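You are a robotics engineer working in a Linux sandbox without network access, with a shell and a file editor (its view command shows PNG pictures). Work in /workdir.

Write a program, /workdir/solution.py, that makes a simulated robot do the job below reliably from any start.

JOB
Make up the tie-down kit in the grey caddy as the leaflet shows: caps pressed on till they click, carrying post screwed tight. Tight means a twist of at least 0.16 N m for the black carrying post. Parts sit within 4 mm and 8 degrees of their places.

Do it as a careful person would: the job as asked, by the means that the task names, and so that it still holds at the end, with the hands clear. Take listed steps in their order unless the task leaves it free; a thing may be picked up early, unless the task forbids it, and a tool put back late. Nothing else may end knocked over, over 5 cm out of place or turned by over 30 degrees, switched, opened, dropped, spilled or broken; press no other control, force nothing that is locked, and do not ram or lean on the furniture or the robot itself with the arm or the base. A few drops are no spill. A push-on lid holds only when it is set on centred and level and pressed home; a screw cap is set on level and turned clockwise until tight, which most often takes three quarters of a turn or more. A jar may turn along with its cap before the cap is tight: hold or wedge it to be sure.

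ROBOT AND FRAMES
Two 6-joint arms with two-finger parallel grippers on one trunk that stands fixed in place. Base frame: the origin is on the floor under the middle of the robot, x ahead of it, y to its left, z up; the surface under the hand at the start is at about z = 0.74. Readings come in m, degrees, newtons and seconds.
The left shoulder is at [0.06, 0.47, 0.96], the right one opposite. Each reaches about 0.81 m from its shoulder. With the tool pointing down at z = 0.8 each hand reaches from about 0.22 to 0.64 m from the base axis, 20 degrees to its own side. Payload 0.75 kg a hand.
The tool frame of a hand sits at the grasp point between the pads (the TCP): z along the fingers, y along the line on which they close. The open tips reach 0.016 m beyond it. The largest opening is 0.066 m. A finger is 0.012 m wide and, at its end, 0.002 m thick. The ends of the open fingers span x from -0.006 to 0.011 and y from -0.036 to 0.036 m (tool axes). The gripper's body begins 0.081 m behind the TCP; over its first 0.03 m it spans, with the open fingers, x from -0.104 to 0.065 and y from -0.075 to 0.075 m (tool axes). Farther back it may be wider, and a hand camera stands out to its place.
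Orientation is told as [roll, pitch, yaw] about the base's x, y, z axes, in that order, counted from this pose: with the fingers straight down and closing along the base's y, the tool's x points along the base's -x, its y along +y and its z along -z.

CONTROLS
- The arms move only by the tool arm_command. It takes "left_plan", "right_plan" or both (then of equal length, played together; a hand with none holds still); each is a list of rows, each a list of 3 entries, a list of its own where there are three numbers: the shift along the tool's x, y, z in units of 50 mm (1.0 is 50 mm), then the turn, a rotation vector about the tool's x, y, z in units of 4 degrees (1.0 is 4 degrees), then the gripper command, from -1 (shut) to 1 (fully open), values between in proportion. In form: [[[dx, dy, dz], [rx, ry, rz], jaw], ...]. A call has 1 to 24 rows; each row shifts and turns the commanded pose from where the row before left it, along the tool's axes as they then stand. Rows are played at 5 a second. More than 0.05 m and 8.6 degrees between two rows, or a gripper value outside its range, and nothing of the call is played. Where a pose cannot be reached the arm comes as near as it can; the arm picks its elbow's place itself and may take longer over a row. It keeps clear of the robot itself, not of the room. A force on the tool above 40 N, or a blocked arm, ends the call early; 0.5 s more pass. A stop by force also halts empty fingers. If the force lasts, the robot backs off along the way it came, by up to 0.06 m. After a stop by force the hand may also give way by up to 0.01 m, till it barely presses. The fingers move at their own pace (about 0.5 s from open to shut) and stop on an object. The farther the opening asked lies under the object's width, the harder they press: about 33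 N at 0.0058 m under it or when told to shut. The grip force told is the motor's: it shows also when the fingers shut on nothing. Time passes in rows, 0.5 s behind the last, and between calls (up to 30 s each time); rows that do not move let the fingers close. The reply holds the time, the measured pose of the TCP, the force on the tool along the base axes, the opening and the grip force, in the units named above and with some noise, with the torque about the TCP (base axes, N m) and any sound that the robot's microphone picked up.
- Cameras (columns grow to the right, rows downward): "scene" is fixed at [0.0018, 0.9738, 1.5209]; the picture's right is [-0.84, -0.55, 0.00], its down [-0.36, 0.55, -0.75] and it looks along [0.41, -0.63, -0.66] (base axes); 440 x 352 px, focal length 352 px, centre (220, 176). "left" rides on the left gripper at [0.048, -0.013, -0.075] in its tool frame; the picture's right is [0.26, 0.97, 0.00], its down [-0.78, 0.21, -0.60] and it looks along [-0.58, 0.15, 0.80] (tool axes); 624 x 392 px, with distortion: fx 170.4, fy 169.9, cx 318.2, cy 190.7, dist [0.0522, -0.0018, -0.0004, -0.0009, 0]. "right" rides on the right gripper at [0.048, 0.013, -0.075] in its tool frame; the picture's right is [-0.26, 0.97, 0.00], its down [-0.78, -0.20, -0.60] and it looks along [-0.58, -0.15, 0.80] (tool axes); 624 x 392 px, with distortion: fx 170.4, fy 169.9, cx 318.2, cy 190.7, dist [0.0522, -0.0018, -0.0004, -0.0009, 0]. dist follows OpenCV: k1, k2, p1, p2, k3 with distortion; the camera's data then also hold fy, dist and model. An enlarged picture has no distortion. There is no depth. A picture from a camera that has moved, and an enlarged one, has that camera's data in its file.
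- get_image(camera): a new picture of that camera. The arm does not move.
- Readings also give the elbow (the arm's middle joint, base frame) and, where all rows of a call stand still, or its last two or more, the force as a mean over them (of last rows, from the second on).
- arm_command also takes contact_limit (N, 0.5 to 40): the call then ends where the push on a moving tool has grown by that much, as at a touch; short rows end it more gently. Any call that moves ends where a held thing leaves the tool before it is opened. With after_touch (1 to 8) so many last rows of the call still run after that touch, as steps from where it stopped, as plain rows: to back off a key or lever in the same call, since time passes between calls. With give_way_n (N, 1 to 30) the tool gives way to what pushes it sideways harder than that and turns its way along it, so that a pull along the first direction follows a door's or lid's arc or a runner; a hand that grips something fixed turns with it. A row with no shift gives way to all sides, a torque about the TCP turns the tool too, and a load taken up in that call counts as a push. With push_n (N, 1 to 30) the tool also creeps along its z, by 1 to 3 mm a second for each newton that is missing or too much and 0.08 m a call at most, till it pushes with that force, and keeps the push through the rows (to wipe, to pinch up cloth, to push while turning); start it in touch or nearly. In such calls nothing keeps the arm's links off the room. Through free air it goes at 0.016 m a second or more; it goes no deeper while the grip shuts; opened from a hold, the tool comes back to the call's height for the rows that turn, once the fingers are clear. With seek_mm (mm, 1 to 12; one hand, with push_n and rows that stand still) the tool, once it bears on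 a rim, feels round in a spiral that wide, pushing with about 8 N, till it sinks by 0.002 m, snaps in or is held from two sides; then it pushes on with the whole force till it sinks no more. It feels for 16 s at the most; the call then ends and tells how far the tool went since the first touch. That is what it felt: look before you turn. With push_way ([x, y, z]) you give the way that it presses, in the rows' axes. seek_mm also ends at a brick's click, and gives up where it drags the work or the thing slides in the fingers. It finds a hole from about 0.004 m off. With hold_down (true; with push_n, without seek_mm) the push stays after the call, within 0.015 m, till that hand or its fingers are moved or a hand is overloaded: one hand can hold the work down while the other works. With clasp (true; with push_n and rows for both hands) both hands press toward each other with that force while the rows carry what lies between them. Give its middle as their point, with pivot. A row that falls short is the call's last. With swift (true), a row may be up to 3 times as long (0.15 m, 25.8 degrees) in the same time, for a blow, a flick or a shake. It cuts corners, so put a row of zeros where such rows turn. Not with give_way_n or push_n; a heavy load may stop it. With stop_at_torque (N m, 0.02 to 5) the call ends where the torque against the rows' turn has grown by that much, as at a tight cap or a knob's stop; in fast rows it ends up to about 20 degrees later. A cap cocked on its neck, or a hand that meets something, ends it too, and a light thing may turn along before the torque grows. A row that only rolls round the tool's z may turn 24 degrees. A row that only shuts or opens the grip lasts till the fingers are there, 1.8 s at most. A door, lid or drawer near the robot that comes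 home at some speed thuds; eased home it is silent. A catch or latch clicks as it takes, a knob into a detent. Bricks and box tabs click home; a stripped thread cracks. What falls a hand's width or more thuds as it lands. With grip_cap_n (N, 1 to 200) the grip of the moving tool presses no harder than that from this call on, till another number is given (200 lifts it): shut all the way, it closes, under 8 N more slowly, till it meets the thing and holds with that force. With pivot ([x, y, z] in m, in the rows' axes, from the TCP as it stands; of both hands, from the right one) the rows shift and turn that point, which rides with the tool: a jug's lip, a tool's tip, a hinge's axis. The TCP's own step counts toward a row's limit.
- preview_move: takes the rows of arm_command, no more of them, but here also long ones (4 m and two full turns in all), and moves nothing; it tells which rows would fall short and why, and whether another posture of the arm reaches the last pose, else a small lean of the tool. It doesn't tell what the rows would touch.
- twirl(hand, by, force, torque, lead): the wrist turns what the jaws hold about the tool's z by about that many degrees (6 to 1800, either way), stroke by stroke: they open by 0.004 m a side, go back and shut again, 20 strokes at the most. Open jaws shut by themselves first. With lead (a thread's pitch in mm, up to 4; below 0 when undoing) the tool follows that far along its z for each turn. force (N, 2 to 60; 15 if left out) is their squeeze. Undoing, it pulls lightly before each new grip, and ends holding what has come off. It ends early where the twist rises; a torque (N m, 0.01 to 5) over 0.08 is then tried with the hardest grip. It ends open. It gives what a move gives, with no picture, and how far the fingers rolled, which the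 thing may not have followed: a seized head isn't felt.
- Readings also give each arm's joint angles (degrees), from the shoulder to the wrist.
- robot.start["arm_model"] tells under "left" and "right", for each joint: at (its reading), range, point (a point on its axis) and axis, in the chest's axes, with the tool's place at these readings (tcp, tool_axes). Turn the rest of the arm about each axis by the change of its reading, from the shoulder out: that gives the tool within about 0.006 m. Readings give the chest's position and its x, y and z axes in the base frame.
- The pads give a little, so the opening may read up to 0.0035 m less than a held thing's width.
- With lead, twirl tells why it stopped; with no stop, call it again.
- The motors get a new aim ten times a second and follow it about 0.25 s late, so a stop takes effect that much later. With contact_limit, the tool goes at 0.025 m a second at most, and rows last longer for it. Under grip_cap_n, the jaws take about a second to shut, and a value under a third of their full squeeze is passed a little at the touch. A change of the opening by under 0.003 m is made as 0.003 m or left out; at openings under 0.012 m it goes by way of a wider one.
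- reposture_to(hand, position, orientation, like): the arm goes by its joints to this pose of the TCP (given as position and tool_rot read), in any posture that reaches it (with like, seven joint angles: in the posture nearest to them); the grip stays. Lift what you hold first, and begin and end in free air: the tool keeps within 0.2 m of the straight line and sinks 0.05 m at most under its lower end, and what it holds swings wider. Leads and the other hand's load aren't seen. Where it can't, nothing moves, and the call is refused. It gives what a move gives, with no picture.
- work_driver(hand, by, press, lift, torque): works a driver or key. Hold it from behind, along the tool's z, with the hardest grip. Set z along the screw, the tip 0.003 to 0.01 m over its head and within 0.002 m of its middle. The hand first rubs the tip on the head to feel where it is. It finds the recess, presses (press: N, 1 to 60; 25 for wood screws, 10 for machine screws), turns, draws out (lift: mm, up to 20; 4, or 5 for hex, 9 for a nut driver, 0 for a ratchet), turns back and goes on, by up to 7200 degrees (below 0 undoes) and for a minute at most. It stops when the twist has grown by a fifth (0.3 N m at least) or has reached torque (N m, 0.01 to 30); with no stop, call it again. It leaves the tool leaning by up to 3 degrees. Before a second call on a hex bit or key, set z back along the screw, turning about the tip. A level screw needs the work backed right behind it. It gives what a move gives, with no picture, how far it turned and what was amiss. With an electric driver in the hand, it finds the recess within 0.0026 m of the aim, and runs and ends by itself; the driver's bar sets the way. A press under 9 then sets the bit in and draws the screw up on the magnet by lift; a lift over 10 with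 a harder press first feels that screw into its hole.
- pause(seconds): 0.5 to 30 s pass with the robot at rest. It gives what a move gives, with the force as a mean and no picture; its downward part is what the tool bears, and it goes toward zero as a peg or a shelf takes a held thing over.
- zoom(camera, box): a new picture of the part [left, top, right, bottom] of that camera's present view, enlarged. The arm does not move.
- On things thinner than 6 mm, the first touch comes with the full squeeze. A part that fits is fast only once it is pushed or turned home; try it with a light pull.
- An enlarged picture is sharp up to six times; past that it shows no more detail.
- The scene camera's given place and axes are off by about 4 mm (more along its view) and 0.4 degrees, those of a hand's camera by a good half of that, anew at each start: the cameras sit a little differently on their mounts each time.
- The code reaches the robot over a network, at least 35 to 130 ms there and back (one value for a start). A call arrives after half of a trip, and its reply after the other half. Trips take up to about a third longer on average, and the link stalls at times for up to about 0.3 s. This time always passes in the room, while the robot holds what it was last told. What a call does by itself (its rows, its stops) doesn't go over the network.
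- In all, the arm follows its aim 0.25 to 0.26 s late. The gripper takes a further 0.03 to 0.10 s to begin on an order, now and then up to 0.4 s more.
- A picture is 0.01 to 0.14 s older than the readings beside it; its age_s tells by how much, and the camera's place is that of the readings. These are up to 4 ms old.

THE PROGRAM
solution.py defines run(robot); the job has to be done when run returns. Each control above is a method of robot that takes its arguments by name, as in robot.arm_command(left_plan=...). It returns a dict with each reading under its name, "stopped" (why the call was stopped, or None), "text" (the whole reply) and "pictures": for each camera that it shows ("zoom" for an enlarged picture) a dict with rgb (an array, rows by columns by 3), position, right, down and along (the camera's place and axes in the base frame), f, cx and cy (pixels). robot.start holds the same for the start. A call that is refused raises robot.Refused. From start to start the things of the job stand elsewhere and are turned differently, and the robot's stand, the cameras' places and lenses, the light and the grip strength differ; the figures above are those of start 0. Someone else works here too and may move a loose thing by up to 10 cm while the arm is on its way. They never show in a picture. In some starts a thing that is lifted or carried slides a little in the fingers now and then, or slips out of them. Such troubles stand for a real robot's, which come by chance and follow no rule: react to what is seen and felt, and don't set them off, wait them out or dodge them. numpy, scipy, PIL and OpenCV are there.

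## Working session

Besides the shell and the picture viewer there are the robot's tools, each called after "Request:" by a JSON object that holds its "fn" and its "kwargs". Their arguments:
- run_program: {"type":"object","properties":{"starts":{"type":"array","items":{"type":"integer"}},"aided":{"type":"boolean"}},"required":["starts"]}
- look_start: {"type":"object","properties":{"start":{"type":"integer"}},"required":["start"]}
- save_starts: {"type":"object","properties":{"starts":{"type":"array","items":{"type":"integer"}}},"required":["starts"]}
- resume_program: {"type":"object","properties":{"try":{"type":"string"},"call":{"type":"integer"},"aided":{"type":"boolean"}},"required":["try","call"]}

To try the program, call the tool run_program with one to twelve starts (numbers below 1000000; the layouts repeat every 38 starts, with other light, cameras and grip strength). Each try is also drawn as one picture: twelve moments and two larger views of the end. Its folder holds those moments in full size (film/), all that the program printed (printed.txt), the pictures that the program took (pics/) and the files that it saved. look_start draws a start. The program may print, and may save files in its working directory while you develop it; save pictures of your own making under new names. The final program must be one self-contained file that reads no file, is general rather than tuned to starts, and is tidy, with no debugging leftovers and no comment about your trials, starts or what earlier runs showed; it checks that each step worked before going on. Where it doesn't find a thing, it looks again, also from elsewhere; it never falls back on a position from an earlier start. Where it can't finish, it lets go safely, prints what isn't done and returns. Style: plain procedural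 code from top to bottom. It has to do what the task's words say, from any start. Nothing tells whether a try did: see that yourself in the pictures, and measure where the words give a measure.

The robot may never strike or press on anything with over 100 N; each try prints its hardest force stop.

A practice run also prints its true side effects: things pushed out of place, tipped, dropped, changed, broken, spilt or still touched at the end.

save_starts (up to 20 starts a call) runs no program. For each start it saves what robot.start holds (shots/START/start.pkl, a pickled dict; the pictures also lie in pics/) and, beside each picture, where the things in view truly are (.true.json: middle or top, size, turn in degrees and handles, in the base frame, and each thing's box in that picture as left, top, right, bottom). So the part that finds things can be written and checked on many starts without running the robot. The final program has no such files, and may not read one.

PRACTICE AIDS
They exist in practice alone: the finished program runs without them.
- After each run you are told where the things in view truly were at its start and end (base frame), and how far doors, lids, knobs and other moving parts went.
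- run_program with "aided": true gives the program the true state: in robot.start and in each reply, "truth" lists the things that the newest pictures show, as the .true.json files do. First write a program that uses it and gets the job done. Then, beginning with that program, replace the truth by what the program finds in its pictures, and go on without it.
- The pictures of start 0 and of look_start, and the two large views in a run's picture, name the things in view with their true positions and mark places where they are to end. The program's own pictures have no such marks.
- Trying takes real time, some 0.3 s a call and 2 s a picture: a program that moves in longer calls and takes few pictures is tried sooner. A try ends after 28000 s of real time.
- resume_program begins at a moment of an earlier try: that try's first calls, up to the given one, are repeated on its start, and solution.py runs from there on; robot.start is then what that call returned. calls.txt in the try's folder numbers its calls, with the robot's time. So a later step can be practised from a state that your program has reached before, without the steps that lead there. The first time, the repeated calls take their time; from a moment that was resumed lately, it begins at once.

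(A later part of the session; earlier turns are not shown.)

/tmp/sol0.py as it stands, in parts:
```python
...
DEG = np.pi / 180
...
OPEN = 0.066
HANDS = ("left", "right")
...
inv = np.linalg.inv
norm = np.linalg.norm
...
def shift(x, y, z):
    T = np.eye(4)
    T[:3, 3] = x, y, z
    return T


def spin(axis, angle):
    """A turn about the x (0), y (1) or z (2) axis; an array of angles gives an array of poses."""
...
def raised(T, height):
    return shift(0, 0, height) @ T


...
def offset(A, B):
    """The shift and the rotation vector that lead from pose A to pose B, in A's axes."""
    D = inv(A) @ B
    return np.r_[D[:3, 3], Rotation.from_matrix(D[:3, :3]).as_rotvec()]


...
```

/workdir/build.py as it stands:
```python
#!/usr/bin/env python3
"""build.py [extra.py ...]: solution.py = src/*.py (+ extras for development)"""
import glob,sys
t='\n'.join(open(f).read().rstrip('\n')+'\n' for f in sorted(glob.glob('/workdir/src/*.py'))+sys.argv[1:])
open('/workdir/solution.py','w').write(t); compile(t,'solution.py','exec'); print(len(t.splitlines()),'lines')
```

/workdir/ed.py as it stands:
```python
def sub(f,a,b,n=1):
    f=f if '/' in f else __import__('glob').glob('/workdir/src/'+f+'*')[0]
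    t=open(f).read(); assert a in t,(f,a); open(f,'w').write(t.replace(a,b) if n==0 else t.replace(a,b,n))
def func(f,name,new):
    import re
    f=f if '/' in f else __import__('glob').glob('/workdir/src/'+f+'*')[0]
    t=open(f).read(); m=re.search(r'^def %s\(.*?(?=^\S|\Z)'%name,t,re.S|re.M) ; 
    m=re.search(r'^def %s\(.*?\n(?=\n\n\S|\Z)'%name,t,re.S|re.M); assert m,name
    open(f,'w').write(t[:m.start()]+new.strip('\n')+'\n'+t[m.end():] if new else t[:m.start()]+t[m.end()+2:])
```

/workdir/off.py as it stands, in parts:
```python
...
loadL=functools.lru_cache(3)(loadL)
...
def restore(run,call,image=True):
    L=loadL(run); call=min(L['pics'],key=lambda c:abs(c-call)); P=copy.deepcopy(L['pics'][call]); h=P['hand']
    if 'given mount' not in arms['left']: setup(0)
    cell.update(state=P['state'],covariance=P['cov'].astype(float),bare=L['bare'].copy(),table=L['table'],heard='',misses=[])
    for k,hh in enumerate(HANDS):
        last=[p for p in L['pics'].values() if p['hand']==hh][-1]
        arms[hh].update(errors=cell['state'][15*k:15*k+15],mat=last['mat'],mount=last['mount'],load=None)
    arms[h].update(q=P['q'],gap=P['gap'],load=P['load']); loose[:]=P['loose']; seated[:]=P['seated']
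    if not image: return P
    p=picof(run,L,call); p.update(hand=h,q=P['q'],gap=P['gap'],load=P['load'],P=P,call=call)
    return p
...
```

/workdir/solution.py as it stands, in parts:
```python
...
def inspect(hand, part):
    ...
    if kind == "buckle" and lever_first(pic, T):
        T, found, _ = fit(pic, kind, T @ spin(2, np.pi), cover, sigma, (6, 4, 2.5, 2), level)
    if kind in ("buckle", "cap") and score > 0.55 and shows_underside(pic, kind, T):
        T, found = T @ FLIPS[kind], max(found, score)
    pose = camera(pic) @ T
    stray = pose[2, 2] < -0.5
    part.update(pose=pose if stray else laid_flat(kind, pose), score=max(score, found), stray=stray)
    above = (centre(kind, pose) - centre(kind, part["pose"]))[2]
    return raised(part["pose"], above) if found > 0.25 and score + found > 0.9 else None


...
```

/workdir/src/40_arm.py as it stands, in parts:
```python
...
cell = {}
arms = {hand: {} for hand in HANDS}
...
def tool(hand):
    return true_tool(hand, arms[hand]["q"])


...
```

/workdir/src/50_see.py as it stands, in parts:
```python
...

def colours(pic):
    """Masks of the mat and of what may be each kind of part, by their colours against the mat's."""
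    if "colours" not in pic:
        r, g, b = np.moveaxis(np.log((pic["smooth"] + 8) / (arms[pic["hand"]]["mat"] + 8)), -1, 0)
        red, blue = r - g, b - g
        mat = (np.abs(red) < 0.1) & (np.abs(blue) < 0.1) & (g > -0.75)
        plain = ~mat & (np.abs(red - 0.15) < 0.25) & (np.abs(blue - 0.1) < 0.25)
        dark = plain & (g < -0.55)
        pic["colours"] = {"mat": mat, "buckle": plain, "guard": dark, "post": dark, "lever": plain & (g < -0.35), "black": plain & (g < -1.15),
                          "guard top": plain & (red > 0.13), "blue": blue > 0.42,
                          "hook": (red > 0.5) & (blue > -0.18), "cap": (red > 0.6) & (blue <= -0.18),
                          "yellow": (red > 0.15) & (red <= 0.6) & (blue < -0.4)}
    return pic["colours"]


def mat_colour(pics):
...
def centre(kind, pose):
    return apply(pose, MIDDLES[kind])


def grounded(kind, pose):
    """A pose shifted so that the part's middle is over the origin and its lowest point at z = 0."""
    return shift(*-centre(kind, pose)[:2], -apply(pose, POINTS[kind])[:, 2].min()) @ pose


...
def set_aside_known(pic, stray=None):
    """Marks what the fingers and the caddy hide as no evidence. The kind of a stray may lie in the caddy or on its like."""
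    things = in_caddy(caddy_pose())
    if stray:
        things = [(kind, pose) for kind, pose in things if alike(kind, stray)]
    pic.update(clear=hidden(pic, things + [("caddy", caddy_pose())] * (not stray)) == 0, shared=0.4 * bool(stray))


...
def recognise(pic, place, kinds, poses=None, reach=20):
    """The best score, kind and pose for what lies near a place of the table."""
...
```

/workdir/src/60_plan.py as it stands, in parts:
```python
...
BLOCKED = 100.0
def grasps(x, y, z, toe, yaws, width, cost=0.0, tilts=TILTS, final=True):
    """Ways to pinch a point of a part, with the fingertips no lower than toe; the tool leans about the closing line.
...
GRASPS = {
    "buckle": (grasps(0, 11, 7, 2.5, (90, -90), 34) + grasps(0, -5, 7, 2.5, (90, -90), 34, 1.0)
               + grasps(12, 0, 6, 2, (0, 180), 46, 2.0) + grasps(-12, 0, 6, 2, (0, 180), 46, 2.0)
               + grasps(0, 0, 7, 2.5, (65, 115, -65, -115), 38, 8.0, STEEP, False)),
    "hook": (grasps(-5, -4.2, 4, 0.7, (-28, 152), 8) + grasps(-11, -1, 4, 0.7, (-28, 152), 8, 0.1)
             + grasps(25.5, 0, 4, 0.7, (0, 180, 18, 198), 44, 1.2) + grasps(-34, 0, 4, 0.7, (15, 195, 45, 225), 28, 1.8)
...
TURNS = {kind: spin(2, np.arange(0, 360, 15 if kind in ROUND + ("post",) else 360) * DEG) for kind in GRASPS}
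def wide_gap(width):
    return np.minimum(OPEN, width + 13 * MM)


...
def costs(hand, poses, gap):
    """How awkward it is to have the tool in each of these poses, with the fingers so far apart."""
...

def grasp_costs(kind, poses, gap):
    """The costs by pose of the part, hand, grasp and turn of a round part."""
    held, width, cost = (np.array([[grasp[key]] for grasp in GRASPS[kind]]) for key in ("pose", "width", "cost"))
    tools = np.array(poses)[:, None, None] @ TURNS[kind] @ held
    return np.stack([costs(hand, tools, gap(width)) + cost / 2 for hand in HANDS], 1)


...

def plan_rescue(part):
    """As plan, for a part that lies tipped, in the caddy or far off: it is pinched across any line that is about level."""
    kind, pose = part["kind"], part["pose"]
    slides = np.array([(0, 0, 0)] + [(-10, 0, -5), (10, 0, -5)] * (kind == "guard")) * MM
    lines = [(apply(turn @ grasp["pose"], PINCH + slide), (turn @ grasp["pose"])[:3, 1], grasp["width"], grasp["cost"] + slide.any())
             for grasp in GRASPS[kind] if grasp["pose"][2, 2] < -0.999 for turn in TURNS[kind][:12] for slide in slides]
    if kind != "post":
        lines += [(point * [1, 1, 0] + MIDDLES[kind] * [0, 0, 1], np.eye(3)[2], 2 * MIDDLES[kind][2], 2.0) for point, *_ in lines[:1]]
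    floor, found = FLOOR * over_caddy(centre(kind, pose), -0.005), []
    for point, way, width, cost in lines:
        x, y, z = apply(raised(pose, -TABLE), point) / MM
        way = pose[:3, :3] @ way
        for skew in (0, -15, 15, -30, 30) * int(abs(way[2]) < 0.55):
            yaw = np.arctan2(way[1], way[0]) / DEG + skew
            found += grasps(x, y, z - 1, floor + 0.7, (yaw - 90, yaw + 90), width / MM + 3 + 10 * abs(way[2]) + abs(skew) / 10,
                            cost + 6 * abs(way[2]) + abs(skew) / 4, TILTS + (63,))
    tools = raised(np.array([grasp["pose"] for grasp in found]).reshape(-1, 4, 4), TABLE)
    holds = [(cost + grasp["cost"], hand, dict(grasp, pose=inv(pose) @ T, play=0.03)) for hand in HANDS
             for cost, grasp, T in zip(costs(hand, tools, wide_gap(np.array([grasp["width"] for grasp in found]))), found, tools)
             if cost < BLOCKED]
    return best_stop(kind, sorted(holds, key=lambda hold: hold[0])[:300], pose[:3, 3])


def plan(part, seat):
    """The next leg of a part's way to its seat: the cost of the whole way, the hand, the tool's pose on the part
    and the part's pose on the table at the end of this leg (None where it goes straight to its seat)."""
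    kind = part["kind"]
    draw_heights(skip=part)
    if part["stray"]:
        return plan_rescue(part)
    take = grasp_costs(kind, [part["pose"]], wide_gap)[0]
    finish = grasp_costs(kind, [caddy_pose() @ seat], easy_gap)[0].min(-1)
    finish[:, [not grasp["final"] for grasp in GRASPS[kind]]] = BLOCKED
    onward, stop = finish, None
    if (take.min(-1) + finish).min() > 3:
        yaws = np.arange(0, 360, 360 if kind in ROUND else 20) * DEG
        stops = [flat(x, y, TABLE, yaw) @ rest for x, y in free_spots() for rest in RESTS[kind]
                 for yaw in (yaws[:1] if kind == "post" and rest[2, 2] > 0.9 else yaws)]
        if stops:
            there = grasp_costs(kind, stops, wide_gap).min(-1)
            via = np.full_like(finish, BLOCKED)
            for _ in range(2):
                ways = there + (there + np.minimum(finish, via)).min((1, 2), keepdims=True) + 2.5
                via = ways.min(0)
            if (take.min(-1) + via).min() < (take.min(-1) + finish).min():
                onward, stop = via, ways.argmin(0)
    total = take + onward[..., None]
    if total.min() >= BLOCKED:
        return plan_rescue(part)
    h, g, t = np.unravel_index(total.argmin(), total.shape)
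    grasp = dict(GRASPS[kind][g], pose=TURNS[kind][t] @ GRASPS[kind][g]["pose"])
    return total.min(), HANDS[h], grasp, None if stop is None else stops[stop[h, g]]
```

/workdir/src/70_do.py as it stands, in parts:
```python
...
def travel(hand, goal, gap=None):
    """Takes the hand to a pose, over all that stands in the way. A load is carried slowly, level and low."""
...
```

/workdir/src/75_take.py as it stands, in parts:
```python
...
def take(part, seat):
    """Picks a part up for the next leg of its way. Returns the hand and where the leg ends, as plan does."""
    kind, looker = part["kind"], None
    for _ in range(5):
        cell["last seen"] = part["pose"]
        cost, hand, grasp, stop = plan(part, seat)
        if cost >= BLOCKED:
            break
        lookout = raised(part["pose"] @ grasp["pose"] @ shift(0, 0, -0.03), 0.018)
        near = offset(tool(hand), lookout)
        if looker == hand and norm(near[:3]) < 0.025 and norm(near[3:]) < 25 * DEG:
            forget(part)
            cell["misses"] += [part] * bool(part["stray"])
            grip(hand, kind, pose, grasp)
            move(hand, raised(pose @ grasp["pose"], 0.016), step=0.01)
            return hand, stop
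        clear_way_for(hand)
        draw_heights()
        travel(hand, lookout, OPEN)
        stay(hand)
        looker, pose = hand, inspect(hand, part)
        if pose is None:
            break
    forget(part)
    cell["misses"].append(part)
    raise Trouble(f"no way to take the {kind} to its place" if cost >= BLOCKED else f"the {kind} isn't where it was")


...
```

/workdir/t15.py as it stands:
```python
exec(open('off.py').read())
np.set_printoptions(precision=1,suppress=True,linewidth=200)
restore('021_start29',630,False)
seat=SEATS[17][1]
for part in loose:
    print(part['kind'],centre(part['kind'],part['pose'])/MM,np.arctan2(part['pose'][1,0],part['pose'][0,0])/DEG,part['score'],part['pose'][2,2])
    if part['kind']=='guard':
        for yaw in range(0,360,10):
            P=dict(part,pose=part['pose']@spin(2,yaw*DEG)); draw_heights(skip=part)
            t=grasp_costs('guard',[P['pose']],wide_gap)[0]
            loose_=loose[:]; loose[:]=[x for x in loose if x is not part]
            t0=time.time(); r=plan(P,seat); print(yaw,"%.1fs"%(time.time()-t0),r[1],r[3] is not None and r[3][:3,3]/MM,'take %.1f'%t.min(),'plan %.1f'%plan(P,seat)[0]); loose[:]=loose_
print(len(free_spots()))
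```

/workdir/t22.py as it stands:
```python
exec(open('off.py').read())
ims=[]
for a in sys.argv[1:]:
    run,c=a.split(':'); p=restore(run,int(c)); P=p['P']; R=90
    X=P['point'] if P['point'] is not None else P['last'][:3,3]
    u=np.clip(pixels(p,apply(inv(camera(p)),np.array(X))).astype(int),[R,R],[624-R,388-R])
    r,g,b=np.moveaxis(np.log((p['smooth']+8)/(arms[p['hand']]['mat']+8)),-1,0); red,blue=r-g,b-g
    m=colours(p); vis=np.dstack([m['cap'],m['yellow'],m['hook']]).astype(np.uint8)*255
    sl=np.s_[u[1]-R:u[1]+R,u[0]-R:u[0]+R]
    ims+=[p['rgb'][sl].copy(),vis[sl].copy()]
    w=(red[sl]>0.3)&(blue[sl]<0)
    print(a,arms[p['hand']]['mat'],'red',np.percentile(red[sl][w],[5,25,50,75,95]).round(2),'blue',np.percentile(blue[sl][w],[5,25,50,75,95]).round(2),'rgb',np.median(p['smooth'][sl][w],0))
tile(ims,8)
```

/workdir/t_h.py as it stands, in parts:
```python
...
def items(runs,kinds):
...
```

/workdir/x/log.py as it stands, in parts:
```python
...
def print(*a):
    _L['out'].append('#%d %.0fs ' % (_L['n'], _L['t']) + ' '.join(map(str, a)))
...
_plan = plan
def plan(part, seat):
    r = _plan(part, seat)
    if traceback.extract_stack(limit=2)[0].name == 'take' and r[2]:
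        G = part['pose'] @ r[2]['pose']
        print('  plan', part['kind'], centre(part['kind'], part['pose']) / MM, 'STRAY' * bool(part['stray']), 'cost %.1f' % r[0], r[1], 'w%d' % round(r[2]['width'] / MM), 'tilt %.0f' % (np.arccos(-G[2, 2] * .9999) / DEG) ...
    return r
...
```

```bash
cd /workdir && python3 - <<'E'
from ed import *
func('50','colours','''
def colours(pic):
    """Masks of the mat and of what may be each kind of part, by their colours against the mat's."""
    if "colours" not in pic:
        r, g, b = np.moveaxis(np.log((pic["smooth"] + 8) / (arms[pic["hand"]]["mat"] + 8)), -1, 0)
        red, blue = r - g, b - g
        mat = (np.abs(red) < 0.1) & (np.abs(blue) < 0.1) & (g > -0.75)
        plain = ~mat & (np.abs(red - 0.15) < 0.25) & (np.abs(blue - 0.1) < 0.25)
        dark, orange = plain & (g < -0.55), blue < 0.1 - 0.25 * red
        pic["colours"] = {"mat": mat, "buckle": plain, "guard": dark, "post": dark, "lever": plain & (g < -0.35),
                          "black": plain & (g < -1.15), "guard top": plain & (red > 0.13), "blue": blue > 0.42,
                          "hook": (red > 0.5) & ~orange, "cap": (red > 0.55) & orange,
                          "yellow": (red > 0.15) & (red <= 0.55) & (blue < -0.4)}
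    return pic["colours"]
''')
sub('60','''def grasp_costs(kind, poses, gap):
    """The costs by pose of the part, hand, grasp and turn of a round part."""
    held, width, cost = (np.array([[grasp[key]] for grasp in GRASPS[kind]]) for key in ("pose", "width", "cost"))
    tools = np.array(poses)[:, None, None] @ TURNS[kind] @ held
    return np.stack([costs(hand, tools, gap(width)) + cost / 2 for hand in HANDS], 1)
''','''def lookout(tools):
    """Where a hand looks from before it grasps."""
    return raised(tools @ shift(0, 0, -0.03), 0.018)


def poised(hand, tools):
    """Whether the hand stands about at the lookout of each of these grasps."""
    D = inv(tool(hand)) @ lookout(tools)
    return (norm(D[..., :3, 3], axis=-1) < 0.025) & (np.trace(D, axis1=-2, axis2=-1) > 2 + 2 * np.cos(25 * DEG))


def grasp_costs(kind, poses, gap, detour=0.0):
    """The costs by pose of the part, hand, grasp and turn of a round part; detour is that of a hand that isn't poised."""
    held, width, cost = (np.array([[grasp[key]] for grasp in GRASPS[kind]]) for key in ("pose", "width", "cost"))
    tools = np.array(poses)[:, None, None] @ TURNS[kind] @ held
    return np.stack([costs(hand, tools, gap(width)) + cost / 2 + detour * ~poised(hand, tools) for hand in HANDS], 1)
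''')
sub('60','def plan_rescue(part):','def plan_rescue(part, detour):')
sub('60','''    holds = [(cost + grasp["cost"], hand, dict(grasp, pose=inv(pose) @ T, play=0.03)) for hand in HANDS
             for cost, grasp, T in zip(costs(hand, tools, wide_gap(np.array([grasp["width"] for grasp in found]))), found, tools)
             if cost < BLOCKED]
''','''    gaps = wide_gap(np.array([grasp["width"] for grasp in found]))
    holds = [(cost + grasp["cost"], hand, dict(grasp, pose=inv(pose) @ T, play=0.03)) for hand in HANDS
             for cost, grasp, T in zip(costs(hand, tools, gaps) + detour * ~poised(hand, tools), found, tools) if cost < BLOCKED]
''')
sub('60','def plan(part, seat):','def plan(part, seat, detour=0.0):')
sub('60','return plan_rescue(part)','return plan_rescue(part, detour)',0)
sub('60','take = grasp_costs(kind, [part["pose"]], wide_gap)[0]','take = grasp_costs(kind, [part["pose"]], wide_gap, detour)[0]')
sub('75','''    for _ in range(5):
        cell["last seen"] = part["pose"]
        cost, hand, grasp, stop = plan(part, seat)
        if cost >= BLOCKED:
            break
        lookout = raised(part["pose"] @ grasp["pose"] @ shift(0, 0, -0.03), 0.018)
        near = offset(tool(hand), lookout)
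        if looker == hand and norm(near[:3]) < 0.025 and norm(near[3:]) < 25 * DEG:
''','''    for looks in range(6):
        cell["last seen"] = part["pose"]
        cost, hand, grasp, stop = plan(part, seat, 0.25 * looks ** 2)
        if cost >= BLOCKED:
            break
        if looker == hand and poised(hand, part["pose"] @ grasp["pose"]):
''')
sub('75','travel(hand, lookout, OPEN)','travel(hand, lookout(part["pose"] @ grasp["pose"]), OPEN)')
sub('x/log.py','def plan(part, seat):\n    r = _plan(part, seat)','def plan(part, seat, *a):\n    r = _plan(part, seat, *a)')
E
python3 t22.py 022_start25:320 022_start25:335 022_start25:339 022_start25:362 >/dev/null
cat > t24.py <<'E'
# cap inspections: score upright vs on its side
exec(open('off.py').read())
for run in ['021_start0','021_start1','021_start12','021_start17','021_start21','021_start25','021_start29','021_start37','022_start3','022_start25']:
    L=loadL(run)
    for c,P in L['pics'].items():
        if P['part'] and P['part']['kind']=='cap' and not P['part']['stray']:
            p=restore(run,c); set_aside_known(p); place=centre('cap',P['part']['pose'])
            s,_,pose=recognise(p,place,['cap']); place=centre('cap',pose)
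            side=[grounded('cap',spin(2,y*DEG)@spin(0,np.pi/2)) for y in range(0,180,15)]
            f=[round(f['found'],2) for f in L['fits'] if f['call']==c]
            print(run,c,'%.2f side %.2f'%(s,recognise(p,place,['cap'],side)[0]),f)
E
python3 t24.py
```

```text
021_start0 526 0.89 side 0.84 [0.98]
021_start0 557 0.89 side 0.88 [0.98]
021_start0 626 0.87 side 0.85 [0.95]
021_start1 791 0.90 side 0.88 [0.94]
021_start1 824 0.89 side 0.76 [0.92]
021_start1 895 0.89 side 0.84 [0.94]
021_start12 518 0.87 side 0.81 [0.93]
021_start12 548 0.88 side 0.87 [0.96]
021_start17 736 0.88 side 0.83 [0.95]
021_start17 764 0.89 side 0.88 [0.99]
021_start21 708 0.89 side 0.82 [1.0]
021_start21 737 0.87 side 0.87 [0.99]
021_start25 534 0.85 side 0.85 [0.87]
021_start25 562 0.87 side 0.89 [0.99]
021_start29 511 0.91 side 0.84 [0.9]
021_start29 539 0.88 side 0.88 [1.0]
021_start37 680 0.88 side 0.83 [0.95]
021_start37 712 0.86 side 0.84 [0.91]
022_start3 323 0.90 side 0.89 [0.93]
022_start3 396 0.89 side 0.90 [1.0]
022_start25 302 0.87 side 0.84 [0.94]
022_start25 362 0.79 side 0.92 [0.28]
022_start25 409 0.89 side 0.84 [0.93]
```

```bash
cd /workdir && cat > t25.py <<'E'
exec(open('off.py').read())
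out={}
for run in ['021_start0','021_start1','021_start12','021_start17','021_start21','021_start25','021_start29','021_start37','022_start3','022_start25']:
    L=loadL(run); best={}
    for f in L['fits']:
        if f['by']=='inspect': best[f['call'],f['kind']]=max(best.get((f['call'],f['kind']),0),f['found'])
    for (c,k),v in best.items(): out.setdefault(k,[]).append(round(v,2))
for k,v in out.items(): print(k,len(v),sorted(v)[:10])
E
python3 t25.py
```

```text
buckle 77 [0.62, 0.72, 0.73, 0.75, 0.76, 0.76, 0.77, 0.78, 0.79, 0.79]
hook 71 [0.88, 0.89, 0.91, 0.91, 0.92, 0.93, 0.93, 0.93, 0.93, 0.93]
blue 18 [0.4, 0.61, 0.7, 0.71, 0.72, 0.73, 0.75, 0.77, 0.82, 0.82]
yellow 18 [0.68, 0.71, 0.72, 0.77, 0.77, 0.78, 0.78, 0.87, 0.88, 0.88]
cap 23 [0.28, 0.87, 0.9, 0.91, 0.92, 0.93, 0.93, 0.93, 0.94, 0.94]
guard top 59 [0.2, 0.27, 0.31, 0.32, 0.34, 0.34, 0.34, 0.35, 0.36, 0.36]
post 19 [0.71, 0.72, 0.74, 0.77, 0.8, 0.82, 0.86, 0.86, 0.87, 0.88]
```

```bash
cd /workdir && python3 - <<'E'
from ed import *
sub('50','if found > 0.25 and score + found > 0.9 else None','if found > (0.5 if kind == "cap" else 0.25) and score + found > 0.9 else None')
E
python3 build.py x/log.py && python3 -m pyflakes solution.py 2>&1 | head; python3 t15.py 2>&1 | tail -8
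```

```text
2038 lines
python3.13: No module named pyflakes
                                                                           ~~~~~~^^^^^^^^^^^^^
  File "/workdir/src/60_plan.py", line 128, in poised
    D = inv(tool(hand)) @ lookout(tools)
            ~~~~^^^^^^
  File "/workdir/src/40_arm.py", line 52, in tool
    return true_tool(hand, arms[hand]["q"])
                           ~~~~~~~~~~^^^^^
KeyError: 'q'
```

```bash
cd /workdir && sed -i "s/mount=last\['mount'\],load=None)/mount=last['mount'],load=None,q=last['q'])/" off.py && python3 t15.py 2>&1 | tail -8
```

```text
300 1.2s left [380. -16. 740.] take 7.3 plan 16.2
310 1.2s left [324. -16. 740.] take 7.2 plan 16.6
320 1.1s left [324. -16. 740.] take 7.1 plan 16.5
330 1.2s left [352. -64. 740.] take 4.1 plan 10.2
340 1.3s left [352. -64. 740.] take 3.8 plan 9.9
350 1.1s left [352. -64. 740.] take 4.4 plan 10.6
post [352.3  96.4 758.3] 180.0 0.7631942524580391 6.123233995736766e-17
16
```

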